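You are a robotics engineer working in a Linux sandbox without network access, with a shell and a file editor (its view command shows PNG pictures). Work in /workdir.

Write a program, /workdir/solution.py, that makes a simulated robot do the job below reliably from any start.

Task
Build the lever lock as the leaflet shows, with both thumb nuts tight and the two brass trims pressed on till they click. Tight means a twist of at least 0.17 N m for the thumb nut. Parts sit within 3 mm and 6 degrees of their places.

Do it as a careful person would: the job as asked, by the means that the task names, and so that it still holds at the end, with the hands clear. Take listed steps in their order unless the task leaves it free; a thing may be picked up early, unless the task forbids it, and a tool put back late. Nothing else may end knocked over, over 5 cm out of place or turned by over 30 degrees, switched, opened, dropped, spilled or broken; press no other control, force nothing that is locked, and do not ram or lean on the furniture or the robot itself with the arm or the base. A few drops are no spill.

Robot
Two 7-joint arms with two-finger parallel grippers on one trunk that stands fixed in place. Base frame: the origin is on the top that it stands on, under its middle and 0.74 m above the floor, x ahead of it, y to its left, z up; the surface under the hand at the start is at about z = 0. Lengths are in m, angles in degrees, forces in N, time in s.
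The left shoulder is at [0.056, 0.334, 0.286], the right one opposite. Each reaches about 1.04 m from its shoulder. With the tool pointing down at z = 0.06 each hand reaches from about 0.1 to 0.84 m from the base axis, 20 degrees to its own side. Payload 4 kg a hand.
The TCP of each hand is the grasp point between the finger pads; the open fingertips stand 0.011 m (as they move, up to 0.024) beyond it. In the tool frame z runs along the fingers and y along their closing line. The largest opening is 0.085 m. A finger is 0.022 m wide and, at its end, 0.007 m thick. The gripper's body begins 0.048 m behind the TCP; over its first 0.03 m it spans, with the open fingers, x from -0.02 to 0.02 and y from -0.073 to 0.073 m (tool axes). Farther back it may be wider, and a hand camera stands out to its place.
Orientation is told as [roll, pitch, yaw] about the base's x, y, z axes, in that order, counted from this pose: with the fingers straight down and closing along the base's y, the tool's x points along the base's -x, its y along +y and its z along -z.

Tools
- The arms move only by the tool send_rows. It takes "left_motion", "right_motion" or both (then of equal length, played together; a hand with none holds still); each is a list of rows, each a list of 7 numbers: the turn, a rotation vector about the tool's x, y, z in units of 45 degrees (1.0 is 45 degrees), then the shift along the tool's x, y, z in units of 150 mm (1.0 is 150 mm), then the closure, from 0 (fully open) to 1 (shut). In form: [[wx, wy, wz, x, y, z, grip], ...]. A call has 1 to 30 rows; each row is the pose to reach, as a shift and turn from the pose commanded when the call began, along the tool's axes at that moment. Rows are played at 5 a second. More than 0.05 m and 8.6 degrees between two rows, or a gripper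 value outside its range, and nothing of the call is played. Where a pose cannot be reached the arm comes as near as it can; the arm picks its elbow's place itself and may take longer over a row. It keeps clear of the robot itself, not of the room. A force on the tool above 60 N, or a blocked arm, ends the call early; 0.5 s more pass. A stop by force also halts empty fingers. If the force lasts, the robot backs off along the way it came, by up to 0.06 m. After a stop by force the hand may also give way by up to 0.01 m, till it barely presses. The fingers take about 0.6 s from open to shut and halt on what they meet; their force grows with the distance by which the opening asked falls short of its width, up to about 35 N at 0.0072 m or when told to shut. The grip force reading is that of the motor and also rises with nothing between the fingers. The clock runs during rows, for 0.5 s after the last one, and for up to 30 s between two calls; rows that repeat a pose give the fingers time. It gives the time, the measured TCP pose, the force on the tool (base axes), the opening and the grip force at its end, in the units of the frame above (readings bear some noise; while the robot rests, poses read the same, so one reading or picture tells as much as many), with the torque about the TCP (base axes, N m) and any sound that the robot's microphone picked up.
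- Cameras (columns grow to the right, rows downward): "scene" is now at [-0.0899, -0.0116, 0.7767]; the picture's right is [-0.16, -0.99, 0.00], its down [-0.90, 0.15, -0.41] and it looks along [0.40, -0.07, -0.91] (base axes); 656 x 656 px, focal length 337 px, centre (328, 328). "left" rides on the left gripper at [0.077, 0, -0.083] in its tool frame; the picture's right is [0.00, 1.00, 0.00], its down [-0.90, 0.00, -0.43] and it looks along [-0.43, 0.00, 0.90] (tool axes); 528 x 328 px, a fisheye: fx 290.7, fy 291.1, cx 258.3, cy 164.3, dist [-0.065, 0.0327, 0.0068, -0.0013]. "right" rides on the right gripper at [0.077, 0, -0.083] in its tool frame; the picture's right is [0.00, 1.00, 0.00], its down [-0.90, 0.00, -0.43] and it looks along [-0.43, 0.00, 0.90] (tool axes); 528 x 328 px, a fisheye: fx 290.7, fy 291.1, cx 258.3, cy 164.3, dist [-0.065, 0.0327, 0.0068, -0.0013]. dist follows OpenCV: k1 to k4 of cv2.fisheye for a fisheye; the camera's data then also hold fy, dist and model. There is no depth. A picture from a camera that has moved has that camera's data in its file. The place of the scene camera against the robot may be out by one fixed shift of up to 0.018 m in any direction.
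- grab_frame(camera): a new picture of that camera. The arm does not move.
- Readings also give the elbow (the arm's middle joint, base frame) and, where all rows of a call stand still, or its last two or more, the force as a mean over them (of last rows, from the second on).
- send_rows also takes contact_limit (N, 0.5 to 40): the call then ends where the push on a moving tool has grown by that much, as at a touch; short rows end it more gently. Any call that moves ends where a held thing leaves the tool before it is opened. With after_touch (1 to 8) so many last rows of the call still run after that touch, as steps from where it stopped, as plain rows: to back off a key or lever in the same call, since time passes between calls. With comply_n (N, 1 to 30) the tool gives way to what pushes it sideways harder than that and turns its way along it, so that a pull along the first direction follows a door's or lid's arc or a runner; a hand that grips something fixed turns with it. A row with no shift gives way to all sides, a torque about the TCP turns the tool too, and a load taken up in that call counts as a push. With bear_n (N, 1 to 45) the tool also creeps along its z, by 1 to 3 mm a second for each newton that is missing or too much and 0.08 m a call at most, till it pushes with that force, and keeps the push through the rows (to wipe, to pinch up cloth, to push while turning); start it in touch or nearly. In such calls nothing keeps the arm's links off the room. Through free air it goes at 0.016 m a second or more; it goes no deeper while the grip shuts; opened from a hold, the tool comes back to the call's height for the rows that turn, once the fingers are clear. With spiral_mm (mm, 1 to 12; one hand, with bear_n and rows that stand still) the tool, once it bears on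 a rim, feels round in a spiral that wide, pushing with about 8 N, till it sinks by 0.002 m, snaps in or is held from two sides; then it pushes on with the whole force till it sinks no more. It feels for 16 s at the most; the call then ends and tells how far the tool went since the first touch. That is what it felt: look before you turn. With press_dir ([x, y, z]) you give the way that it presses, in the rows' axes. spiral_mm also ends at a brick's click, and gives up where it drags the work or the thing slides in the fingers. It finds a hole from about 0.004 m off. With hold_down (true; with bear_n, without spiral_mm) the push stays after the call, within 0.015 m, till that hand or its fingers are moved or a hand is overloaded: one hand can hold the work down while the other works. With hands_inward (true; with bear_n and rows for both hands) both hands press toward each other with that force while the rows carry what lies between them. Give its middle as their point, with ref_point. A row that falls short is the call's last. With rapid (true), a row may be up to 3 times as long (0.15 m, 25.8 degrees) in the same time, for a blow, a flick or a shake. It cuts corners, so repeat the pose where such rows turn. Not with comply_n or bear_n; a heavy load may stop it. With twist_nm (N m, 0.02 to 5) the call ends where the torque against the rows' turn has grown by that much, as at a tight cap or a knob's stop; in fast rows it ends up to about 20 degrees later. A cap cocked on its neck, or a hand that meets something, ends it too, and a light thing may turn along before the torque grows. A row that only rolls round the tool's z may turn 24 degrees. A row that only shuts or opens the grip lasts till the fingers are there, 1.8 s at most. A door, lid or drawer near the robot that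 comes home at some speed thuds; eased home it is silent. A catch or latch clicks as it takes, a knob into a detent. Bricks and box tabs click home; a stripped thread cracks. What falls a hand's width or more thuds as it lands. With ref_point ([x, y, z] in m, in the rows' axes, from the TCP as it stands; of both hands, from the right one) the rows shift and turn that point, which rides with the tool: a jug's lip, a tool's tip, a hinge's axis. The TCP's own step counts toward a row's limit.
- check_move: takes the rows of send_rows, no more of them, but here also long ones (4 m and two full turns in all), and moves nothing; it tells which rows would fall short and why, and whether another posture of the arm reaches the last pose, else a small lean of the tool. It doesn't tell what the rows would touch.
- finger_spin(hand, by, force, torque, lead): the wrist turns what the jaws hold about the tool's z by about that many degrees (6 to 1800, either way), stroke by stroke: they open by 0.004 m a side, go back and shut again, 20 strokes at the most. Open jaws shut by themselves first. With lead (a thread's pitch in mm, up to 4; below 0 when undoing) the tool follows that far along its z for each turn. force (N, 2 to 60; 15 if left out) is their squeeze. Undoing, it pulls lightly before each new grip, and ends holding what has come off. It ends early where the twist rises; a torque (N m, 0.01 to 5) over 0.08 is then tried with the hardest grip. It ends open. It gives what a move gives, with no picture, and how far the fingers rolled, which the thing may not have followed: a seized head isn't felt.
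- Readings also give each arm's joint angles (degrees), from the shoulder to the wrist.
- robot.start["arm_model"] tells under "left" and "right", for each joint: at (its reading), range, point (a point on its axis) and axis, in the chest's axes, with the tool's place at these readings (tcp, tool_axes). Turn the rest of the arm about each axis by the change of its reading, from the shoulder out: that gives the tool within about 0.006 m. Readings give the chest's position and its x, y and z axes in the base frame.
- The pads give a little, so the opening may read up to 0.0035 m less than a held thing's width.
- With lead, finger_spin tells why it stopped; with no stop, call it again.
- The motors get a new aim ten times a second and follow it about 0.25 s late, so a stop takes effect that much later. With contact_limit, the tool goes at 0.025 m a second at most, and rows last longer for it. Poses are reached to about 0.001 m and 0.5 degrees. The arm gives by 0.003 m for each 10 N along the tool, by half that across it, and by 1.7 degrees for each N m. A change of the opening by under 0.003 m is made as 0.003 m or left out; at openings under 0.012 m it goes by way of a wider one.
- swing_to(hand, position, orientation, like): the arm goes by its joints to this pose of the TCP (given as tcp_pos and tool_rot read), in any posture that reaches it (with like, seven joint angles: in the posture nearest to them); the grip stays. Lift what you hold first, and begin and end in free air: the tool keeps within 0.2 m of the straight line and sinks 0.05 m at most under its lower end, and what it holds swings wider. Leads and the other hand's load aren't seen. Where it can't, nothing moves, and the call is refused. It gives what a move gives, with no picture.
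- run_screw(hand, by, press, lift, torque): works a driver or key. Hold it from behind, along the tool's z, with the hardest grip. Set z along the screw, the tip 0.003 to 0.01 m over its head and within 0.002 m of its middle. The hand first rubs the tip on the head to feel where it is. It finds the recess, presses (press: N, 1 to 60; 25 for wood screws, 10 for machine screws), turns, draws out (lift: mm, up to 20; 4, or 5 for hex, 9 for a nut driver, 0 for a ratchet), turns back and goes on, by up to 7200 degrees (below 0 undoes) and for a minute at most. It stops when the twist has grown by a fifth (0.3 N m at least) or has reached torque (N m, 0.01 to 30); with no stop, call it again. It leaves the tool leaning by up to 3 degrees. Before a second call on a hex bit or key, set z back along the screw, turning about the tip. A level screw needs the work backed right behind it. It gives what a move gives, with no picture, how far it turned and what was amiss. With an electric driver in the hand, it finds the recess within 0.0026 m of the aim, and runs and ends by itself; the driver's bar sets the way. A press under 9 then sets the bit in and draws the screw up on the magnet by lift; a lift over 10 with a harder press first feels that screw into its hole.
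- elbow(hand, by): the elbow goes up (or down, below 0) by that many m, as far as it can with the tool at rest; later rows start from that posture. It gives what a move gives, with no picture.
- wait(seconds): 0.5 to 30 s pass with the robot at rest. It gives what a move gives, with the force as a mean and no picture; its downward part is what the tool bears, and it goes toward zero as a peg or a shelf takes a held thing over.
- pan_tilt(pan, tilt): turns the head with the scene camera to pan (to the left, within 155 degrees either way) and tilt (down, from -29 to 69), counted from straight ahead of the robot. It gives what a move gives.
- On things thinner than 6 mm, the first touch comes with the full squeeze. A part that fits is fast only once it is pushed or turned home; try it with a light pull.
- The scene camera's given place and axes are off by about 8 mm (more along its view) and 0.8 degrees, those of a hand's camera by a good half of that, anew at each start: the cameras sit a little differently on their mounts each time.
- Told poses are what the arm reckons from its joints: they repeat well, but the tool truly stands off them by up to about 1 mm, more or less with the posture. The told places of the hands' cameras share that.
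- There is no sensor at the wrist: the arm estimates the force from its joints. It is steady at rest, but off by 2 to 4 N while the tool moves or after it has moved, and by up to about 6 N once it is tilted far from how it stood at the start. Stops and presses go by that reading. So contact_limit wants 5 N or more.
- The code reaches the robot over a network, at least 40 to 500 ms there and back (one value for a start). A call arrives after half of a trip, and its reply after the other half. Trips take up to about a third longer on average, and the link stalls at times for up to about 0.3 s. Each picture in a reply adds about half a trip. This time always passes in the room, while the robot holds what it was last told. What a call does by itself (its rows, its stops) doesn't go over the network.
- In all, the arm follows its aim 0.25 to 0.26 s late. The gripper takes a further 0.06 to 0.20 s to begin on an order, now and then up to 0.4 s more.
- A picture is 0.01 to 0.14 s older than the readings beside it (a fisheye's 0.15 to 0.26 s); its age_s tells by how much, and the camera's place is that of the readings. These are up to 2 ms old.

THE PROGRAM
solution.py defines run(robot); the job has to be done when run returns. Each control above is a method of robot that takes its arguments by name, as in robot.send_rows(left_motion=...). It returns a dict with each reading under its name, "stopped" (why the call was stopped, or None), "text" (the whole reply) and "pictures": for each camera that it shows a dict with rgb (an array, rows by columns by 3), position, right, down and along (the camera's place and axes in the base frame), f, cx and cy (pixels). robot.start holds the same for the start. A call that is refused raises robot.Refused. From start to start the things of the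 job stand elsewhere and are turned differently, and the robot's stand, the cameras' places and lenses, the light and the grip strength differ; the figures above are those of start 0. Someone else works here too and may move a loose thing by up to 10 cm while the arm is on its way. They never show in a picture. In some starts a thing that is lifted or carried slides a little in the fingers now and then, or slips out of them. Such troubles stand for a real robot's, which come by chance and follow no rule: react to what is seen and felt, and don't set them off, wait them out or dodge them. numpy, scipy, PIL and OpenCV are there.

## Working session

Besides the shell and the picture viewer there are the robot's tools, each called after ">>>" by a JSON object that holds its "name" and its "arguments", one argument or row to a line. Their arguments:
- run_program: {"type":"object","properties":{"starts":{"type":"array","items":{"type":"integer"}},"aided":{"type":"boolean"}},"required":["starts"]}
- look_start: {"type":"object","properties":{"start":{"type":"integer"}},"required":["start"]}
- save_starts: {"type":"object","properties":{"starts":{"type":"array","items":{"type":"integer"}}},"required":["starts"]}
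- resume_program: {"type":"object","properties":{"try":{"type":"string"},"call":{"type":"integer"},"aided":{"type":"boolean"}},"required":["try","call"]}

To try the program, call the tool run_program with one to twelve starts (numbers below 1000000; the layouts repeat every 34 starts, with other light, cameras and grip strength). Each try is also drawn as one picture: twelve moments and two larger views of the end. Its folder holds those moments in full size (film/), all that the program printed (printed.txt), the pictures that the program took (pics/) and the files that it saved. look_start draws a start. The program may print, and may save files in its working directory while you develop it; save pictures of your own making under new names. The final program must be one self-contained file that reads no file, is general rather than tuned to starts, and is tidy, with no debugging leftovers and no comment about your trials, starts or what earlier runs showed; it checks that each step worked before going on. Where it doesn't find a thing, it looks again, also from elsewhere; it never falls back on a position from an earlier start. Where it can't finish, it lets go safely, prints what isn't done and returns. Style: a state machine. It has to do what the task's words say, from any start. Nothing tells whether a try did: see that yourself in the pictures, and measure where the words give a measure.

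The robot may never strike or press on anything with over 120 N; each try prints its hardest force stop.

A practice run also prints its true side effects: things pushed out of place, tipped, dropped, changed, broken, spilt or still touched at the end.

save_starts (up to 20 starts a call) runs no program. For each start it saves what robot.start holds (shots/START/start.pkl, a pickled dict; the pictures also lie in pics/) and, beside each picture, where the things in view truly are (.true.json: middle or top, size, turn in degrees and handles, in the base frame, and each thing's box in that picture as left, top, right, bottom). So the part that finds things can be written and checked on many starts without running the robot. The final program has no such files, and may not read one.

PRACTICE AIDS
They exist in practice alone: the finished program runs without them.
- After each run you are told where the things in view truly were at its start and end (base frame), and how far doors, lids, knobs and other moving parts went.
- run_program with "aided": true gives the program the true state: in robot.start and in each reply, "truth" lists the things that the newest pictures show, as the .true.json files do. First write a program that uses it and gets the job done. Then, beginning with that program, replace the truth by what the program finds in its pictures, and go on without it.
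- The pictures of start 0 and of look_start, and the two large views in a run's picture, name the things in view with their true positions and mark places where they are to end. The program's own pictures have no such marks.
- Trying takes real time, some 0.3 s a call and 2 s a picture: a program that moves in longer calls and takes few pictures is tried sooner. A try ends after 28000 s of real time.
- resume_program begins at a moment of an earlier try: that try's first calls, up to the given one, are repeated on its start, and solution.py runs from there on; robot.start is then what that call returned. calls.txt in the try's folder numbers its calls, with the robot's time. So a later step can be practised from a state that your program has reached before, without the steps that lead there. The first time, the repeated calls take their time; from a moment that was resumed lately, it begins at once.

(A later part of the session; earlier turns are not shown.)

```bash
cd /workdir; cat src/10_geometry.py src/20_shapes.py src/25_parts.py
```

```text
import collections
import contextlib
import functools
import heapq
import itertools
import time

import cv2
import numpy as np
from scipy.ndimage import percentile_filter
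from scipy.spatial import Delaunay
from scipy.spatial.distance import cdist
from scipy.spatial.transform import Rotation

# ----------------------------------------------------------------------------------------------
# Poses (4 x 4 matrices; lengths in mm, angles in degrees)
# ----------------------------------------------------------------------------------------------

UP = np.array([0.0, 0.0, 1.0])
NO_LOAD = np.zeros((0, 4))


def shift(x=0.0, y=0.0, z=0.0):
    pose = np.eye(4)
    pose[:3, 3] = x, y, z
    return pose


def turn(x=0.0, y=0.0, z=0.0):
    """The pose that turns by this rotation vector."""
    pose = np.eye(4)
    pose[:3, :3] = cv2.Rodrigues(np.radians(np.array([x, y, z], float)))[0]
    return pose


def planar(x, y, z=0.0, yaw=0.0):
    return shift(x, y, z) @ turn(z=yaw)


def nudge(step):
    """The pose of six numbers: a shift, then a rotation vector."""
    return shift(*step[:3]) @ turn(*step[3:])


def inverse(pose):
    back = np.eye(4)
    back[:3, :3] = pose[:3, :3].T
    back[:3, 3] = -pose[:3, :3].T @ pose[:3, 3]
    return back


def apply(pose, points):
    return np.asarray(points, float) @ pose[:3, :3].T + pose[:3, 3]


def rotation_vector(pose):
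    return Rotation.from_matrix(pose[:3, :3]).as_rotvec(degrees=True)


def yaw_of(pose):
    return float(np.degrees(np.arctan2(pose[1, 0] - pose[0, 1], pose[0, 0] + pose[1, 1])))


def tilt_of(pose):
    return float(np.degrees(np.arccos(np.clip(pose[2, 2], -1, 1))))


def level(pose, z=0.0):
    return planar(*pose[:2, 3], z, yaw_of(pose))


def about(pose, yaw):
    """The motion that turns round the upright line through the pose."""
    return planar(*pose[:3, 3], yaw) @ shift(*-pose[:3, 3])


def apart(first, second):
    """The distance and the angle between two poses."""
    change = inverse(first) @ second
    return np.array([length(change[:3, 3]), length(rotation_vector(change))])


def grid(xs, ys, z):
    return np.array(list(itertools.product(xs, ys, [z])), float)


def wrap(angle, period=360.0):
    return (angle + period / 2) % period - period / 2


def length(vectors):
    return np.linalg.norm(vectors, axis=-1)


def unit(vectors):
    return vectors / (length(vectors)[..., None] + 1e-12)


# ----------------------------------------------------------------------------------------------
# Solids: their edges for fitting to pictures, their volume for hiding and for collisions
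# ----------------------------------------------------------------------------------------------

def arc(x, y, radius, start=0.0, end=360.0, radius_y=None):
    whole = end - start == 360
    count = max(3, int(abs(end - start) / 10) + (0 if whole else 1))
    angles = np.radians(np.linspace(start, end, count, endpoint=not whole))
    return np.c_[x + radius * np.cos(angles), y + (radius_y or radius) * np.sin(angles)]


def rectangle(x0, x1, y0, y1):
    return np.array([[x0, y0], [x1, y0], [x1, y1], [x0, y1]], float)


def rounded(x0, x1, y0, y1, radius):
    return np.r_[arc(x1 - radius, y1 - radius, radius, 0, 90), arc(x0 + radius, y1 - radius, radius, 90, 180),
                 arc(x0 + radius, y0 + radius, radius, 180, 270), arc(x1 - radius, y0 + radius, radius, 270, 360)]


def prism(outline, z0, z1, hole=False):
    """A solid is a stack of anticlockwise outlines, and whether it is cut away."""
    outline = np.asarray(outline, float)
    return [np.c_[outline, np.full(len(outline), z)] for z in (z0, z1)], hole


def block(x0, x1, y0, y1, z0, z1, hole=False):
    return prism(rectangle(x0, x1, y0, y1), z0, z1, hole)


def lathe(x, y, profile, hole=False):
    return [np.c_[arc(x, y, radius), np.full(36, z)] for radius, z in profile], hole


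def disc(x, y, radius, z0, z1, hole=False):
    return lathe(x, y, [(radius, z0), (radius, z1)], hole)


def rod(radius, y0, y1):
    """A round bar along y."""
    angles = np.radians(np.arange(-75, 76, 30))
    return [np.c_[rectangle(-x, x, y0, y1), np.full(4, z)] for x, z in radius * np.c_[np.cos(angles), np.sin(angles)]], False


class Shape:
    CELL = 0.5

    def __init__(self, *solids, spacing=1.2, pose=np.eye(4), opaque=None):
        """The solids are drawn in axes of their own, which `pose` puts into the shape's.

        Of a see-through shape, only `opaque` hides anything."""
        self.solids, self.drawn, self.opaque = solids, inverse(pose), opaque
        parts = [self._edges(rings, hole, spacing) for rings, hole in solids]
        points, tangents, faces = (np.concatenate(a) for a in zip(*parts))
        self.low, self.high = points.min(0), points.max(0)
        self.points, self.tangents, self.faces = apply(pose, points), tangents @ pose[:3, :3].T, faces @ pose[:3, :3].T
        self.crease = np.sum(faces[:, 0] * faces[:, 1], 1) < 0.8
        self._grid = None

    @staticmethod
    def _edges(rings, hole, spacing):
        """Points along all edges, with the edge's direction and its two faces' normals."""
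        rings = np.array(rings)
        ahead = np.roll(rings, -1, 1)
        sides = unit(np.cross(ahead[1:] - rings[:-1], rings[1:] - ahead[:-1]))
        sides *= -1 if hole else 1
        caps = np.broadcast_to(UP, (1, *rings.shape[1:]))
        bands = np.concatenate([-caps, sides, caps])
        start = np.concatenate([rings, rings[:-1]]).reshape(-1, 3)
        end = np.concatenate([ahead, rings[1:]]).reshape(-1, 3)
        faces = np.stack([np.concatenate([bands[:-1], sides]).reshape(-1, 3),
                          np.concatenate([bands[1:], np.roll(sides, 1, 1)]).reshape(-1, 3)], 1)
        counts = np.maximum(1, np.round(length(end - start) / spacing + 0.013)).astype(int)
        edge = np.repeat(np.arange(len(counts)), counts)
        share = (np.arange(len(edge)) - (np.cumsum(counts) - counts)[edge] + 0.5) / counts[edge]
        return start[edge] + (end - start)[edge] * share[:, None], unit(end - start)[edge], faces[edge]

    @property
    def grid(self):
        """Occupied cells, indexed z, y, x, with a free border."""
        if self._grid is None:
            size = np.ceil((self.high - self.low) / self.CELL).astype(int) + 5
            grid = np.zeros(size[::-1], np.uint8)
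            for rings, hole in self.solids:
                heights = [ring[0, 2] for ring in rings]
                for layer in range(size[2]):
                    z = self.low[2] + (layer - 2) * self.CELL
                    if heights[0] <= z <= heights[-1]:
                        at = np.interp(z, heights, np.arange(len(rings)))
                        k = min(int(at), len(rings) - 2)
                        ring = rings[k] + (rings[k + 1] - rings[k]) * (at - k)
                        cells = ((ring[:, :2] - self.low[:2]) / self.CELL + 2) * 16
                        cv2.fillPoly(grid[layer], [np.round(cells).astype(np.int32)], int(not hole), shift=4)
            cross = cv2.getStructuringElement(cv2.MORPH_CROSS, (3, 3))
            self._grid = np.array([cv2.erode(layer, cross) for layer in grid], bool)
        return self._grid

    def contains(self, points):
        return self._contains(apply(self.drawn, points))

    def _contains(self, points):
        grid = self.grid
        cells = ((points - self.low) / self.CELL + 2.5).astype(int)
        cells = np.clip(cells, 0, np.array(grid.shape[::-1]) - 1)
        return grid[cells[..., 2], cells[..., 1], cells[..., 0]]

    def hides(self, points, eye):
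        """Which points (own axes) this shape hides from the eye."""
        if self.opaque:
            return self.opaque.hides(points, eye)
        points, eye = apply(self.drawn, points), apply(self.drawn, eye)
        way = unit(eye - points)
        with np.errstate(divide="ignore", invalid="ignore"):
            a, b = (self.low - points) / way, (self.high - points) / way
        near = np.maximum(np.nanmax(np.minimum(a, b), 1), 0.9)
        far = np.minimum(np.nanmin(np.maximum(a, b), 1), length(eye - points))
        hidden = np.zeros(len(points), bool)
        hit = np.flatnonzero(near < far)
        if len(hit):
            steps = near[hit, None] + (far - near)[hit, None] * np.linspace(0, 1, 32) ** 1.5
            hidden[hit] = self._contains(points[hit, None] + way[hit, None] * steps[..., None]).any(1)
        return hidden

    def visible(self, eye):
        """Indices of the edge points that show from the eye, and which of them are outlines."""
        facing = np.einsum("nkj,nj->nk", self.faces, eye - self.points) > 0
        outline = facing[:, 0] != facing[:, 1]
        index = np.flatnonzero(outline | (self.crease & facing[:, 0]))
        index = index[~self.hides(self.points[index], eye)]
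        return index, outline[index]


class Assembly:
    """Shapes, each in a pose of its own, that are fitted to a picture as one."""

    def __init__(self, members):
        self.members = members
        self.points = np.concatenate([apply(pose, shape.points) for shape, pose in members])
        self.tangents = np.concatenate([shape.tangents @ pose[:3, :3].T for shape, pose in members])

    def hides(self, points, eye):
        return hidden_by(self.members, points, eye)

    def visible(self, eye):
        found, first = [], 0
        for rank, (shape, pose) in enumerate(self.members):
            index, outline = shape.visible(apply(inverse(pose), eye))
            shown = ~hidden_by(self.members[:rank] + self.members[rank + 1:], self.points[first + index], eye)
            found.append((first + index[shown], outline[shown]))
            first += len(shape.points)
        return tuple(np.concatenate(column) for column in zip(*found))


class Relief:
    """The heights of the things within `half` of a spot, each widened by a margin."""

    CELLS = 600

    def __init__(self, centre, things, half=150):
        self.corner, self.cell = centre[:2] - half, 2 * half / self.CELLS
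        outlines = []
        for shape, pose in things:
            pose = pose @ inverse(shape.drawn)
            for rings, hole in shape.solids:
                rings = apply(pose, rings)
                for band in () if hole else zip(rings, rings[1:]):
                    cells = np.round((np.array(band)[..., :2] - self.corner) / self.cell * 16).astype(np.int32)
                    flat = cells if abs(pose[2, 2]) > 0.99 else [cv2.convexHull(cells.reshape(-1, 2))]
                    outlines += [(np.array(band)[..., 2].max(), outline) for outline in flat]
        self.maps = {0: np.zeros((self.CELLS, self.CELLS), np.float32)}
        for height, outline in sorted(outlines, key=lambda item: item[0]):
            cv2.fillPoly(self.maps[0], [outline], float(height), shift=4)

    def headroom(self, points, margin=0):
        """How far the points could sink before one of them meets something."""
        if margin not in self.maps:
            side = 2 * round(margin / self.cell) + 1
            self.maps[margin] = cv2.dilate(self.maps[0], cv2.getStructuringElement(cv2.MORPH_ELLIPSE, (side, side)))
        cells = np.clip(((points[..., :2] - self.corner) / self.cell + 0.5).astype(int), 0, self.CELLS - 1)
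        return (points[..., 2] - self.maps[margin][cells[..., 1], cells[..., 0]]).min(-1)


def hidden_by(things, points, eye):
    hidden = np.zeros(len(points), bool)
    for shape, pose in things:
        back = inverse(pose)
        hidden[~hidden] = shape.hides(apply(back, points[~hidden]), apply(back, eye))
    return hidden


# ----------------------------------------------------------------------------------------------
# The gripper, in the tool's axes
# ----------------------------------------------------------------------------------------------

WIDE = 85.2
DOWN = turn(y=180)
CAMERA_MOUNT = shift(77, 0, -83) @ turn(y=-25.5) @ turn(z=90)


def tip_depth(opening):
    """How far the fingertips stand beyond the TCP; they swing on links 57.5 mm long."""
    return np.sqrt(57.5 ** 2 - (opening / 2 - 5.7) ** 2) - 33.3


def finger_poses(tool, opening):
    return [tool @ turn(z=side) @ shift(0, opening / 2, tip_depth(opening)) for side in (0, 180)]


# One finger, from the middle of its pad's end, a little larger than life: what it may hide.
FINGER = Shape(block(-12, 12, -0.8, 8.5, -39, 1), block(-9, 9, 8, 14.5, -42, -4),
               block(-21, 21, -8, 35, -62, -37), spacing=5)


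# The same finger and the rest of the hand as they are: what they may touch.
FINGER_BODY = Shape(block(-11, 11, 0, 3.7, -38, 0), block(-11, 11, 3.7, 7.5, -38, 0),
                    block(-7.5, 7.5, 7.5, 13.5, -40, -6), block(-19.5, 19.5, -4, 33, -60, -40), spacing=3)
HAND_BODY = Shape(block(-20, 20, -45, 45, -60, -49), block(-20, 20, -8, 8, -60, -49), disc(0, 0, 38, -133, -70),
                  block(30, 99, -14, 14, -115, -83), block(-56, -30, -17, 17, -121, -83),
                  block(30, 84, -46, 46, -175, -132), spacing=8)


@functools.cache
def hand_points(*openings):
    """Points on the hand, with its fingers at each of these openings."""
    fingers = [apply(pose, FINGER_BODY.points) for opening in openings for pose in finger_poses(np.eye(4), opening)]
    return np.concatenate([HAND_BODY.points, *fingers])


@functools.cache
def hand_corners(opening):
    """The forward corners of the blocks of hand and fingers."""
    finger, body = (np.concatenate([rings[1] for rings, _ in shape.solids if len(rings[1]) == 4])
                    for shape in (FINGER_BODY, HAND_BODY))
    return np.concatenate([body, *(apply(pose, finger) for pose in finger_poses(np.eye(4), opening))])


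def open_pads():
    """The rubber and metal layers of both pads with the gripper wide open."""
    half = np.array([(9.45, -28.15), (11, -26.6), (11, 7.6), (7.8, 10.8)])
    outline = np.r_[half, half[::-1] * (-1, 1)]
    layers = [(42.8, 44.45), (44.45, 49.4), (-44.45, -42.8), (-49.4, -44.45)]
    return Shape(*(prism(outline, *layer) for layer in layers), spacing=0.8, pose=turn(x=90))


PADS = open_pads()
PAD_ROOTS = Shape(block(-13, 8, -55, 55, -36, -26), spacing=5)


# ----------------------------------------------------------------------------------------------
# The lock's case. Its axes: x along the long side, y from the keyhole's wall toward the latch.
# ----------------------------------------------------------------------------------------------

FLOOR, RIM, STUD_TOP, PLATE = 22.5, 46.8, 60.3, 3.9
PIVOT, SPINDLE, KEYHOLE = (-8, -8), (28, -8), (-22, -34)
STUDS = (-56, -40), (60, 12)


def pin(x, y, radius, top):
    return lathe(x, y, [(radius, FLOOR), (radius, top - 1.5), (radius - 1, top)])


def ring(x, y, inner, outer, z0, z1):
    return disc(x, y, outer, z0, z1), disc(x, y, inner, z0, z1, hole=True)


def keyhole(radius, slot, reach):
    start = np.degrees(np.arcsin(slot / radius))
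    return np.r_[arc(0, 0, radius, start - 90, 270 - start), [(-slot, -reach), (slot, -reach)]]


CASE = Shape(
    prism(rounded(-86, 86, -74, 74, 3), 0.6, 17.8),
    block(-80, 80, -60, 60, 17.8, FLOOR),
    prism([(-80, -60), (80, -60), (80, -38.1), (76.15, -38.1), (76.15, -56.15), (-76.15, -56.15),
           (-76.15, -22.9), (-80, -22.9)], FLOOR, RIM),
    prism([(80, -26), (80, 60), (-80, 60), (-80, 46), (-76.15, 46), (-76.15, 56.15), (76.15, 56.15),
           (76.15, -26)], FLOOR, RIM),
    block(-80, -76.15, 7, 24.1, FLOOR, RIM),
    *ring(*SPINDLE, 11.4, 14.5, FLOOR, 25.5), *ring(*KEYHOLE, 9.35, 12.3, FLOOR, 25.1),
    block(-23.45, -20.55, -43.3, -39.05, FLOOR, 25.1),
    pin(*PIVOT, 3.45, 47), pin(14.35, 6.8, 2, 34), pin(26.05, 12, 2, 34),
    *(pin(x, y, 3.05, STUD_TOP) for x, y in STUDS),
    block(-35.8, -26.2, 39.8, 45, FLOOR, 30.5), block(-35.8, -26.2, 25.2, 30.3, FLOOR, 30.5),
    block(15.2, 21.3, 39.9, 45.8, FLOOR, 30.6), block(30.7, 33.4, 29.2, 40.8, FLOOR, 25.7),
    block(66.8, 76.15, 27.2, 42.8, FLOOR, 35.4),
    *(block(x - 2.2, x + 2.2, y - 1.3, y + 1.3, FLOOR, 28) for x in (37.5, 62.6) for y in (26.7, 43.5)),
    *(disc(x, y, 3.35, 17.8, 19.3) for x in (-76.45, 76.45) for y in (-67.2, 67.2)),
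    disc(30, -44.1, 3.35, FLOOR, 23.7), disc(-66.2, 15.9, 3.35, FLOOR, 23.7),
    spacing=1.5)
CASE_OUTLINE = Shape(block(-86, 86, -74, 74, 0, 17.8), block(-80, 80, -60, 60, 17.8, RIM),
                     block(-76, 76, -56, 56, FLOOR, RIM, hole=True), spacing=5)


# ----------------------------------------------------------------------------------------------
# The kit's parts, each in axes of its own with z up as it sits in the lock
# ----------------------------------------------------------------------------------------------

class Kind:
    """A kind of part.

    `twins` are the turns that leave the part looking the same; `rests` are its attitudes on the bench, the
    usual one first; `drop` is how far over its seat it is let go, where the fingers cannot follow it down;
    if it meets something more than `slack` above that, it has not gone in."""

    def __init__(self, name, colour, shape, grips, turns=1, flip=None, rests=(), drop=0.0, slack=1.5):
        self.name, self.colour, self.shape, self.grips, self.turns = name, colour, shape, grips, turns
        self.drop, self.slack = drop, slack
        self.middle = (shape.points.min(0) + shape.points.max(0)) / 2
        self.radius = float(length(shape.points - self.middle).max())
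        self.twins = [turn(z=360 / turns * k) for k in range(turns)]
        if flip:
            over = shift(z=self.middle[2]) @ turn(*flip) @ shift(z=-self.middle[2])
            self.twins += [over @ twin for twin in self.twins]
        self.rests = [self.resting(attitude) for attitude in (np.eye(4), *rests)]

    def resting(self, attitude):
        """The pose in this attitude with the middle over the origin and the lowest point at z = 0."""
        x, y, _ = apply(attitude, self.middle)
        return shift(-x, -y, -apply(attitude, self.shape.points)[:, 2].min()) @ attitude


# A point that the pads must cover, how far past it they may reach, their closing direction and the part's width there.
Grip = collections.namedtuple("Grip", "point depth yaw width cost", defaults=[0.0])


def lever(name, notch, gate):
    outline = np.r_[[(-50.9, 12.9), (-50.9, -12.9), (-25, -12.9), (-19, notch), (-9, notch), (-3.5, -12.9), (0, -12.9)],
                    arc(0, 0, 12, -70, 70), [(0, 12.9)]]
    window = [(-40, -4.3), (-32, -4.3), (-32, gate - 2), (-25, gate - 2), (-25, -4.3), (-17, -4.3),
              (-17, 4.3), (-25, 4.3), (-25, gate + 2), (-32, gate + 2), (-32, 4.3), (-40, 4.3)]
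    shape = Shape(prism(outline, 0, LEVER), disc(0, 0, 3.95, 0, LEVER, hole=True), prism(window, 0, LEVER, hole=True))
    return Kind(f"{name} lever", name, shape, [Grip((-36, 0, LEVER), 7, 90, 26)], rests=[turn(x=180)], drop=2.5, slack=1.2)


LEVER = 4.0
ROUND = 24
ON_SIDE = [turn(x=90), turn(x=-90)]
LEVERS = [lever("red", -11.2, 1.4), lever("blue", -8.1, -2.05), lever("yellow", -10.1, 0.4),
          lever("green", -11.8, 2.25), lever("purple", -8.8, -0.75)]
SPRING = Kind(
    "spring", "coil", Shape(disc(0, 0, 6.4, -16, 16), pose=shift(z=6.4) @ turn(y=90)),
    [Grip((x, 0, 6.4), 5.6, 90, 12.8, abs(x) / 8) for x in (0, 2, -2, 10, -10)] + [Grip((0, 0, 6.4), 5.4, 0, 32, 3)],
    turns=2, drop=3, slack=2.5)
LATCH = Kind(
    "latch bolt", "brass",
    Shape(prism([(-63.4, 9.9), (-51.1, -9.9), (-30.4, -9.9), (-30.4, 9.9)], 0, 17.9),
          block(-30.4, 53.9, -3.9, 3.9, 0, 15.8), block(53.9, 61.9, -17.7, 9.8, 0, 15.8)),
    [Grip((x, 0, 15.8), 13.8, 90, 8, abs(x + 4) / 20) for x in (-6, 8, 22)] + [Grip((-40, 0, 17.9), 15, 90, 19.8, 4)],
    rests=[turn(x=180)])
SNIB = Kind(
    "snib", "orange",
    Shape(block(-16.8, -2.7, -8.9, 8.9, 0, 20), block(-2.7, 2.7, -5, 5, 0, 20), block(2.7, 11.1, -10.8, 10.8, 0, 20)),
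    [Grip((-2.85, 0, 20), 16, 0, 28), Grip((6, 0, 20), 16, 90, 21.6, 3)], flip=(180, 0, 0), rests=ON_SIDE)
FOLLOWER = Kind(
    "follower", "black",
    Shape(disc(0, 0, 10.9, 0, 22), block(-4.5, 4.5, -4.5, 4.5, 0, 22, hole=True),
          prism(apply(turn(z=114), np.c_[rectangle(10.3, 31, -3.45, 3.45), np.zeros(4)])[:, :2], 6.4, 16.2)),
    [Grip((0, 0, 22), 16, yaw, 21.8, abs(yaw - 24) / 40) for yaw in (24, 4, 44, -16, 64)],
    rests=[turn(x=180)])
DEAD_BOLT = Kind(
    "dead bolt", "steel",
    Shape(block(-87, -54, -13.9, 13.9, 0, 17.6), block(-54, 12.2, -12, 12, 0, 3.8), disc(0, 0, 3.85, 0, 3.8, hole=True),
          block(-37.9, -33.2, -2.8, 2.8, 3.8, 24.8)),
    [Grip((x, 0, 17.6), 14.6, 90, 28, cost) for x, cost in ((-56, 0), (-70, 1), (-85, 2))]
    + [Grip((-35.5, 0, 24.8), 12, yaw, 5, 4) for yaw in (0, 90)])
SLEEVE = Kind(
    "sleeve", "white", Shape(*ring(0, 0, 3.5, 7.15, 0, 24.7)),
    [Grip((0, 0, 24.7), 16.7, 90, 14.3), Grip((0, 0, 16), 5, 90, 14.3, 1.5)],
    turns=ROUND, flip=(180, 0, 0), rests=[turn(y=90)], drop=10, slack=4)
BARREL = Kind(
    "key barrel", "brass",
    Shape(prism(np.r_[arc(0, 0, 8.9, -75.4, 255.4), arc(0, 0, 4, 235.8, -55.8)], 0, 22)),
    [Grip((0, 0, 22), 16, yaw, 17.8, abs(yaw) / 40) for yaw in (0, 20, -20, 40, -40)],
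    flip=(0, 180, 0))
HANDLE = block(-36, 5.2, 5.2, 19, PLATE, 16.5)
COVER = Kind(
    "clear plate", None,
    Shape(block(-79.4, 79.4, -59.4, 59.4, 0, PLATE), block(-76.4, 76.4, -56.4, 56.4, PLATE - 0.01, PLATE, hole=True),
          HANDLE, *ring(*SPINDLE, 17.4, 19.7, PLATE, 4.5),
          prism(arc(-22, -38.1, 14.5, radius_y=19.55), PLATE, 4.5),
          prism(arc(-22, -38.1, 12.55, radius_y=17.6), PLATE, 4.5, hole=True),
          disc(*SPINDLE, 6.85, PLATE - 0.01, PLATE, hole=True),
          *(disc(x, y, 3.46, PLATE - 0.01, PLATE, hole=True) for x, y in STUDS), spacing=2, opaque=Shape(HANDLE)),
    [Grip((-6, 12.1, 16.5), 11.5, 90, 13.8), Grip((-15.4, 12.1, 16.5), 11.5, 0, 41.2, 2)])
NUT = Kind(
    "thumb nut", "brass", Shape(disc(0, 0, 7, 0, 3), disc(0, 0, 11.6, 3, 13), disc(0, 0, 3.2, 0, 13, hole=True)),
    [Grip((0, 0, 13), 10.5, 90, 23.4)], turns=ROUND, slack=9)
ROUND_TRIM = Kind(
    "round trim", "brass", Shape(*ring(0, 0, 6.8, 16.4, 0, 7.7)), [Grip((0, 0, 7.7), 6.7, 90, 33)], turns=ROUND, slack=3)
OVAL_TRIM = Kind(
    "oval trim", "brass",
    Shape(prism(arc(0, -4.05, 12, radius_y=17), 0, 7.7), prism(keyhole(4.45, 2.8, 13.9), 0, 7.7, hole=True)),
    [Grip((0, -4.05, 7.7), 6.7, 0, 24), Grip((0, -4.05, 7.7), 6.7, 90, 34, 3)], slack=3)
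KEY = Kind(
    "key", "steel",
    Shape(prism(arc(0, 59.1, 15.8, radius_y=12.7), -2.4, 2.4), prism(arc(0, 61.7, 8, radius_y=5.7), -2.4, 2.4, hole=True),
          rod(3.4, 0, 46.6), prism([(-3.4, 4.6), (-3.4, 18.6), (-12.3, 18.6), (-12.3, 14.5), (-10.3, 14), (-10.3, 12), (-13.3, 11.5),
                                    (-13.3, 9), (-11.5, 8.5), (-11.5, 4.6)], -1.6, 1.6), pose=turn(z=90) @ turn(x=90)),
    [Grip((0, 0, 54), 6, 0, 4.8), Grip((0, 0, 59.1), 5, 90, 31.6, 3)], rests=[turn(y=90), turn(y=-90)], slack=4)
KNOB_SPINDLE = Shape(block(-3.5, 3.5, -3.5, 3.5, 0, 34.6), spacing=0.6)
KNOB_HEAD = Shape(lathe(0, 0, [(10, 34.6), (10, 37.5), (6.3, 39), (6.3, 46.8), (13.5, 49.8), (17.2, 53.8), (18.1, 58.8),
                               (17, 63.8), (14, 66.8), (9, 68)]))
KNOB = Kind(
    "knob", "white", Shape(*KNOB_SPINDLE.solids, *KNOB_HEAD.solids),
    [Grip((0, 0, 58.8), 8.8, yaw, 36, abs(yaw - 45) / 60) for yaw in range(0, 90, 15)] + [Grip((0, 0, 22), 5, 90, 7, 2)],
    turns=4, rests=[turn(y=76), turn(y=180)], slack=4)

TRIMS = [OVAL_TRIM, ROUND_TRIM]
PITCH = 1.0
TIGHT = 0.2

BOARD = 8.0
LEVER_BOARD = Kind(
    "lever board", None,
    Shape(block(-137, 137, -50, 50, 0, BOARD),
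          *(block(x - 28, x + 28, y - 8, y + 8, BOARD, 16) for x, y in ((-94, -28), (0, -28), (94, -28), (-94, 28), (0, 28))),
          *(disc(x, y, 1.8, BOARD, 14) for x in (82, 106) for y in (20, 36)), spacing=4), [])
KEY_BOARD = Kind(
    "key board", None,
    Shape(block(-30, 91, -83, 28, 0, BOARD), block(-14, 14, -17.5, 14.5, BOARD, 33),
          block(47, 75, -14, 14, BOARD, 33), block(57, 65, -4, 4, BOARD, 33, hole=True),
          disc(0, -61, 2.8, BOARD, 18), disc(61, -61, 2.8, BOARD, 18), spacing=2.5), [])
BOARDS = [LEVER_BOARD, KEY_BOARD]
KEY_STAND = shift(0, 1, BOARD)


# ----------------------------------------------------------------------------------------------
# The leaflet: the parts in their order, with their places in the case's axes
# ----------------------------------------------------------------------------------------------

LID = RIM + PLATE
STEPS = [
    (SPRING, planar(50.1, 35, FLOOR)),
    (LATCH, planar(-32, 35, FLOOR)),
    (SNIB, planar(78, -32, FLOOR)),
    (FOLLOWER, planar(*SPINDLE, FLOOR)),
    (DEAD_BOLT, planar(*PIVOT, FLOOR)),
    *((kind, planar(*PIVOT, FLOOR + 3.8 + LEVER * layer)) for layer, kind in enumerate(LEVERS)),
    *((SLEEVE, planar(*stud, FLOOR)) for stud in STUDS),
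    (BARREL, planar(*KEYHOLE, FLOOR)),
    (COVER, planar(0, 0, RIM)),
    *((NUT, planar(*stud, LID)) for stud in STUDS),
    (OVAL_TRIM, planar(*KEYHOLE, LID)),
    (ROUND_TRIM, planar(*SPINDLE, LID)),
    (KEY, planar(*KEYHOLE, FLOOR)),
    (KNOB, planar(*SPINDLE, FLOOR + 3)),
]
```

```bash
cd /workdir; cat src/30_pictures.py; 
```

```text
# ----------------------------------------------------------------------------------------------
# Pictures, and fitting shapes to their edges
# ----------------------------------------------------------------------------------------------

GAMMA = 2.2

# For each colour: the hue's middle and half-width, where saturation and brightness fade in and out,
# and the contrast with its surroundings that a thing of this colour shows.
COLOURS = {
    "brass": (57, 23, (0.04, 0.09, 2, 3), (25, 50, 300, 301), 0.22),
    "orange": (11, 11, (0.25, 0.38, 2, 3), (70, 110, 300, 301), 0.3),
    "red": (1, 12, (0.5, 0.65, 2, 3), (50, 80, 300, 301), 0.1),
    "blue": (212, 14, (0.55, 0.72, 2, 3), (70, 100, 300, 301), 0.1),
    "yellow": (47, 11, (0.45, 0.65, 2, 3), (70, 110, 300, 301), 0.1),
    "green": (145, 22, (0.4, 0.6, 2, 3), (45, 70, 300, 301), 0.1),
    "purple": (280, 25, (0.3, 0.5, 2, 3), (45, 70, 300, 301), 0.1),
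    "white": (0, 360, (-1, 0, 0.2, 0.33), (70, 110, 300, 301), 0.25),
    "steel": (0, 360, (-1, 0, 0.2, 0.36), (40, 70, 300, 301), 0.25),
    "black": (0, 360, (-1, 0, 2, 3), (-1, 0, 70, 110), 0.3),
    "coil": (0, 360, (-1, 0, 0.25, 0.42), (40, 70, 300, 301), 0.18),
}


class Picture:
    """One frame with its camera; `pose` is the camera's place as far as it is known."""

    def __init__(self, data, camera, tool=None, opening=WIDE):
        self.camera, self.tool, self.opening = camera, tool, opening
        self.fingers = [] if tool is None else [(FINGER, pose) for pose in finger_poses(tool, opening)]
        self.rgb = np.asarray(data["rgb"])
        self.image = self.rgb.astype(np.float32)
        self.focal = np.array([data["f"], data.get("fy", data["f"])], float)
        self.centre = np.array([data["cx"], data["cy"]], float)
        self.fisheye = np.array(data["dist"], float) if data.get("model") == "fisheye" else None
        axes = np.array([data["right"], data["down"], data["along"]], float).T
        self.told = shift(*np.array(data["position"], float) * 1000)
        self.told[:3, :3] = Rotation.from_matrix(axes).as_matrix()
        self.pose = self.told.copy()
        self.balls, self.tints = NO_LOAD, {}

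    @property
    def eye(self):
        return self.pose[:3, 3]

    @property
    def grain(self):
        """How many mm of the bench under the camera a pixel spans."""
        return self.eye[2] / self.focal[0]

    def _bend(self, angle):
        k, square = self.fisheye, angle * angle
        return 1 + square * (k[0] + square * (k[1] + square * (k[2] + square * k[3])))

    def pixels(self, local):
        """Pixels of points given in the camera's axes."""
        if self.fisheye is None:
            return local[..., :2] / np.maximum(local[..., 2:], 1e-3) * self.focal + self.centre
        off = length(local[..., :2]) + 1e-9
        angle = np.minimum(np.arctan2(off, local[..., 2]), 1.5)
        return local[..., :2] * (angle * self._bend(angle) / off)[..., None] * self.focal + self.centre

    def project(self, points):
        return self.pixels(apply(inverse(self.pose), points))

    def inside(self, pixels, border=2):
        size = np.array(self.rgb.shape[1::-1])
        return np.all((pixels >= border) & (pixels <= size - 1 - border), -1)

    def sample(self, pixels):
        flat = pixels.reshape(-1, pixels.shape[-2], 2).astype(np.float32)
        colours = cv2.remap(self.image, flat, None, cv2.INTER_LINEAR, borderMode=cv2.BORDER_REPLICATE)
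        return colours.reshape(*pixels.shape[:-1], 3)

    def visible(self, shape, pose, others=()):
        """Indices of the shape's edge points in plain sight, and which of them are outlines."""
        index, outline = shape.visible(apply(inverse(pose), self.eye))
        shown = self.shows(apply(pose, shape.points[index]), others)
        return index[shown], outline[shown]

    def shows(self, points, others=()):
        """Which points are in the picture and hidden neither by the fingers nor by the other shapes."""
        shown = self.inside(self.project(points), 3)
        shown[shown] = ~hidden_by((*self.fingers, *others), points[shown], self.eye)
        return shown

    def normals(self, points, tangents):
        pixels = self.project(points)
        along = unit(self.project(points + 0.1 * tangents) - pixels)
        return pixels, np.c_[along[:, 1], -along[:, 0]]

    def edges_near(self, pixels, normals, reach):
        """For each pixel, the signed distance to the likeliest edge across it, and its strength."""
        half = int(2 * (2 * reach + 1.5))
        steps = np.arange(-half, half + 1) / 2
        line = pixels[:, None] + normals[:, None] * steps[:, None]
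        side = np.c_[-normals[:, 1], normals[:, 0]][:, None]
        colours = (self.sample(line) + self.sample(line + side) + self.sample(line - side)) / 3
        light = 255 * (colours / 255) ** GAMMA
        slope = light[:, 2:] - light[:, :-2] + 0.5 * np.pad(light[:, 4:] - light[:, :-4], ((0, 0), (1, 1), (0, 0)))
        strength = length(slope) / 2
        before, here, after = strength[:, :-2], strength[:, 1:-1], strength[:, 2:]
        level = colours[:, 2:-2].max(2) + 10
        plain = here * np.sqrt(128 / (level + 20)) / (GAMMA * (level / 255) ** (GAMMA - 1))
        steps = steps[2:-2]
        worth = np.where((here >= before) & (here > after), plain, 0) * np.exp(-0.5 * (steps / reach) ** 2)
        pick = np.arange(len(pixels)), worth.argmax(1)
        a, b, c = before[pick], here[pick], after[pick]
        offset = steps[pick[1]] + 0.25 * (a - c) / np.minimum(a - 2 * b + c, -1e-6)
        return offset, np.where(worth[pick] > 0, plain[pick], 0)

    def edge_field(self):
        """Each pixel's edge direction as a doubled angle, of length 0 (flat) to 1 (a clear edge)."""
        smooth = cv2.GaussianBlur(self.image, (0, 0), 0.6)
        gx, gy = (cv2.Sobel(smooth, cv2.CV_32F, *order, scale=0.125) for order in ((1, 0), (0, 1)))
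        xx, yy, xy = (gx * gx).sum(2), (gy * gy).sum(2), (gx * gy).sum(2)
        faint = 0.3 * (smooth.max(2) + 30)
        return np.dstack([xx - yy, 2 * xy]) / (xx + yy + faint)[..., None]

    def tint(self, colour):
        """For each pixel, from 0 to 1, how well it fits a small thing of this colour."""
        if colour and colour not in self.tints:
            image = self._wires[0] if colour == "coil" else self._smooth
            hue, saturation, value = cv2.split(cv2.cvtColor(image, cv2.COLOR_RGB2HSV))
            middle, width, vivid, bright, stands_out = COLOURS[colour]
            wood = hue[(hue > 15) & (hue < 38) & (saturation > 0.25)]
            if colour == "brass":
                middle += (np.median(wood) if len(wood) > 0.03 * hue.size else 25) - 29
            tint = np.clip(0.5 + (width - np.abs(wrap(hue - middle))) / 5, 0, 1)
            tint *= np.interp(saturation, vivid, (0, 1, 1, 0)) * np.interp(value, bright, (0, 1, 1, 0))
            contrast = np.interp((self._darkness if colour == "black" else self._contrast) / stands_out, (0.5, 1), (0, 1))
            if colour == "coil":
                contrast = np.maximum(self._wires[1], np.interp(self.grain, (0.7, 1), (0, 0.7)) * contrast)
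            self.tints[colour] = (tint * contrast).astype(np.float32)
        return self.tints.get(colour)

    def _smooth(self):
        return cv2.GaussianBlur(self.image, (0, 0), 0.7)

    def _contrast(self):
        """How much each pixel differs from the most similar ground near it."""
        ground = np.log(cv2.medianBlur(self.rgb, 2 * min(int(38 / self.grain), 70) + 1) + np.float32(15))
        own, reach = np.log(self._smooth + 15), int(14 / self.grain)
        return np.min([length(own - np.roll(ground, step, (0, 1))) for step in itertools.product((-reach, reach), repeat=2)], 0)

    def _darkness(self):
        """How much darker each pixel is than the darker ground near it."""
        light = self._smooth.mean(2) + 15
        ground = percentile_filter(light[::8, ::8], 25, min(int(11 / self.grain), 20))
        return np.log(cv2.resize(ground, light.shape[::-1]) / light)

    def _wires(self):
        """The colour of fine bright lines, and from 0 to 1 how clearly they alternate with dark ones."""
        reach = int(2.2 / self.grain + 0.9)
        kernel = cv2.getStructuringElement(cv2.MORPH_ELLIPSE, (2 * reach + 1, 2 * reach + 1))
        bright, dark = (cv2.morphologyEx(self.image, way, kernel) for way in (cv2.MORPH_CLOSE, cv2.MORPH_OPEN))
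        above, below = (cv2.GaussianBlur(a.mean(2), (0, 0), 0.6 * reach) for a in (bright - self.image, self.image - dark))
        return bright, np.interp(np.minimum(above, below) / (self.image.mean(2) + 60), (0.018, 0.035), (0, 1))

    def levelled(self):
        """The picture as a coarser camera at the same place would take it looking straight down."""
        grain, half = 2.5, 160
        level = Picture({"rgb": np.zeros((2 * half, 2 * half, 3), np.uint8), "f": self.eye[2] / grain, "cx": half, "cy": half,
                         "right": (1, 0, 0), "down": (0, -1, 0), "along": -UP, "position": self.eye / 1000}, self.camera)
        pixels = self.project(level.on_plane(np.dstack(np.mgrid[:2 * half, :2 * half][::-1]).astype(float), 0))
        level.image = self.sample(pixels)
        level.edge_field *= self.inside(pixels, 4)[..., None]
        return level

    def silhouette(self, shape, pose, corner=(0, 0), size=None):
        """A mask of the shape, in the whole picture or in a window of it."""
        mask = np.zeros(self.rgb.shape[:2] if size is None else size[::-1], np.uint8)
        for rings, hole in shape.solids:
            rings = np.round((self.project(apply(pose @ inverse(shape.drawn), rings)) - corner) * 16).astype(np.int32)
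            if hole:
                cv2.fillPoly(mask, [rings[-1]], 0, shift=4)
                continue
            ahead = np.roll(rings, -1, 1)
            for polygon in (*rings, *np.stack([rings[:-1], ahead[:-1], ahead[1:], rings[1:]], 2).reshape(-1, 4, 2)):
                cv2.fillPoly(mask, [polygon], 1, shift=4)
        return mask

    def on_plane(self, pixels, z):
        """Where the rays through these pixels meet the level plane at height z."""
        rays = np.concatenate([(pixels - self.centre) / self.focal, np.ones_like(pixels[..., :1])], -1)
        if self.fisheye is not None:
            angle = bent = length(rays[..., :2]) + 1e-9
            for _ in range(6):
                angle = bent / self._bend(angle)
            rays[..., 2] = bent / np.tan(angle)
        rays = rays @ self.pose[:3, :3].T
        return self.eye + rays * ((z - self.eye[2]) / np.minimum(rays[..., 2], -1e-3))[..., None]


def edge_equations(picture, shape, pose, frame, index, reach):
    """Normal equations for the small motion, in `frame`, that lays the shape's edges on the picture's."""
    points = apply(pose, shape.points[index])
    pixels, normals = picture.normals(points, shape.tangents[index] @ pose[:3, :3].T)
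    offset, strength = picture.edges_near(pixels, normals, reach)
    weight = np.clip(strength / 15, 0, 1) ** 2 / (1 + (offset / (0.4 * reach)) ** 2) ** 2
    pull = np.sum((picture.project(points + 0.01 * frame[:3, :3].T[:, None]) - pixels) * normals, 2).T / 0.01
    slopes = np.c_[pull, np.radians(np.cross(apply(inverse(frame), points), pull))]
    weight *= min(1.0, 150 / len(index)) / (0.5 * reach) ** 2
    return slopes.T @ (slopes * weight[:, None]), slopes.T @ (weight * offset)


def fit(pictures, shape, pose, spread, frame=None, others=(), reaches=(3, 2, 1.4, 1, 1)):
    """Fits the pose to the pictures' edges; it may stray by about `spread` along and round the axes of `frame`."""
    frame = shift(*pose[:3, 3]) if frame is None else frame
    prior = np.diag(1 / np.maximum(spread, 1e-3) ** 2)
    held, total = inverse(frame) @ pose, np.zeros(6)
    for count, reach in enumerate(reaches):
        if count % 3 == 0:
            shown = [picture.visible(shape, pose, others)[0] for picture in pictures]
        matrix, pull = prior.copy(), -prior @ total
        for picture, index in zip(pictures, shown):
            if len(index) > 5:
                more, harder = edge_equations(picture, shape, pose, frame @ shift(*total[:3]), index, reach)
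                matrix, pull = matrix + more, pull + harder
        total += np.linalg.solve(matrix, pull)
        pose = frame @ nudge(total) @ held
    return pose


def agreement(picture, shape, pose, others=()):
    """The share of the shape's visible edges that the picture bears out; 0 if too few are in sight."""
    index, outline = picture.visible(shape, pose, others)
    if len(index) < 12:
        return 0.0
    pixels, normals = picture.normals(apply(pose, shape.points[index]), shape.tangents[index] @ pose[:3, :3].T)
    offset, strength = picture.edges_near(pixels, normals, 1.0)
    good = np.clip(strength / 12, 0, 1) * np.exp(-0.5 * (offset / 0.7) ** 2)
    return float(np.average(good, weights=np.where(outline, 1.0, 0.4)))


def doubled(normals):
    return np.c_[normals[:, 0] ** 2 - normals[:, 1] ** 2, 2 * normals[:, 0] * normals[:, 1]]


def match(picture, shape, poses, radius, tint=None):
    """Slides the shape in each pose over the picture, by up to `radius` mm; gives scores and poses, best first.

    `tint` tells for each pixel, from 0 to 1, how well it fits the shape's colour."""
    layers = picture.edge_field if tint is None else np.dstack([picture.edge_field, tint])
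    found = []
    for pose in poses:
        eye = apply(inverse(pose), picture.eye)
        index, outline = shape.visible(eye)
        pixels, normals = picture.normals(apply(pose, shape.points[index]), shape.tangents[index] @ pose[:3, :3].T)
        middle = apply(pose, shape.points.mean(0))
        scale = picture.focal[0] / length(middle - picture.eye)
        slide, rim = int(radius * scale) + 1, max(2, int(2.5 * scale))
        corner = np.floor(pixels.min(0)).astype(int) - rim - 1
        size = np.ceil(pixels.max(0)).astype(int) - corner + rim + 2
        if size.max() > 2 * layers.shape[1]:
            continue
        weights = np.where(outline, 1.0, 0.4)
        template = np.zeros((size[1], size[0], layers.shape[2]), np.float32)
        cells = np.round(pixels - corner).astype(int)
        np.add.at(template[..., :2], (cells[:, 1], cells[:, 0]), doubled(normals) * (weights / weights.sum())[:, None])
        if tint is not None:
            body = picture.silhouette(shape, pose, corner, size)
            around = cv2.dilate(body, np.ones((2 * rim + 1, 2 * rim + 1), np.uint8)) - body
            template[..., 2] = 0.7 * body / body.sum() - 0.5 * around / around.sum()
        origin = np.float32([[1, 0, slide - corner[0]], [0, 1, slide - corner[1]]])
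        window = cv2.warpAffine(layers, origin, tuple(map(int, size + 2 * slide)), flags=cv2.INTER_NEAREST)
        _, score, _, best = cv2.minMaxLoc(cv2.matchTemplate(window, template, cv2.TM_CCORR))
        moved = picture.on_plane(picture.project(middle) + best - slide, middle[2])
        found.append((score, shift(*(moved - middle)) @ pose))
    return sorted(found, key=lambda item: -item[0])


def slides(picture, shape, pose, frame):
    """The likeliest poses of a held thing that may have slid along the pads and turned between them."""
    index, outline = picture.visible(shape, pose)
    if len(index) < 12:
        return []
    index, outline = (column[::len(index) // 200 + 1] for column in (index, outline))
    steps = np.arange(-12, 13) * 0.75
    shifts = np.array(list(itertools.product(steps, [0], steps)))
    found = []
    for angle in range(-24, 25, 3):
        turned = frame @ turn(y=angle) @ inverse(frame) @ pose
        points = apply(turned, shape.points[index])
        _, normals = picture.normals(points, shape.tangents[index] @ turned[:3, :3].T)
        pixels = picture.project(points + (shifts @ frame[:3, :3].T)[:, None]).astype(np.float32)
        field = cv2.remap(picture.edge_field, pixels, None, cv2.INTER_LINEAR)
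        scores = np.average(np.sum(field * doubled(normals), 2), 1, np.where(outline, 1.0, 0.4))
        found.append((scores.max(), shift(*frame[:3, :3] @ shifts[scores.argmax()]) @ turned))
    return [pose for _, pose in sorted(found, key=lambda item: -item[0])[:3]]


def measure_mount(frames, guess=None):
    """The hand camera's place in the tool's axes, from frames that show the wide open pads; and the fit's worth."""
    pictures = [Picture(frame, "hand") for frame in frames]
    camera = DOWN @ CAMERA_MOUNT
    for picture in pictures:
        picture.pose = camera
    if guess is None:
        grid = itertools.product((-6, -2, 2, 6), (-6, -2, 2, 6), range(-15, 16, 2))
        starts = [tool for _, tool in match(pictures[0], PADS, [shift(*camera[:3, :3] @ p) @ DOWN for p in grid], 3)[:5]]
    else:
        starts = [camera @ inverse(guess)]
    fits = []
    for tool in starts:
        roots = [(PAD_ROOTS, tool)]
        tool = fit(pictures, PADS, tool, [5, 5, 5, 1, 1, 1], others=roots, reaches=(3, 2, 2, 1.4, 1, 1, 1, 1, 1))
        fits.append((np.mean([agreement(picture, PADS, tool, roots) for picture in pictures]), tool))
    worth, tool = max(fits, key=lambda item: item[0])
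    return inverse(tool) @ camera, worth
```

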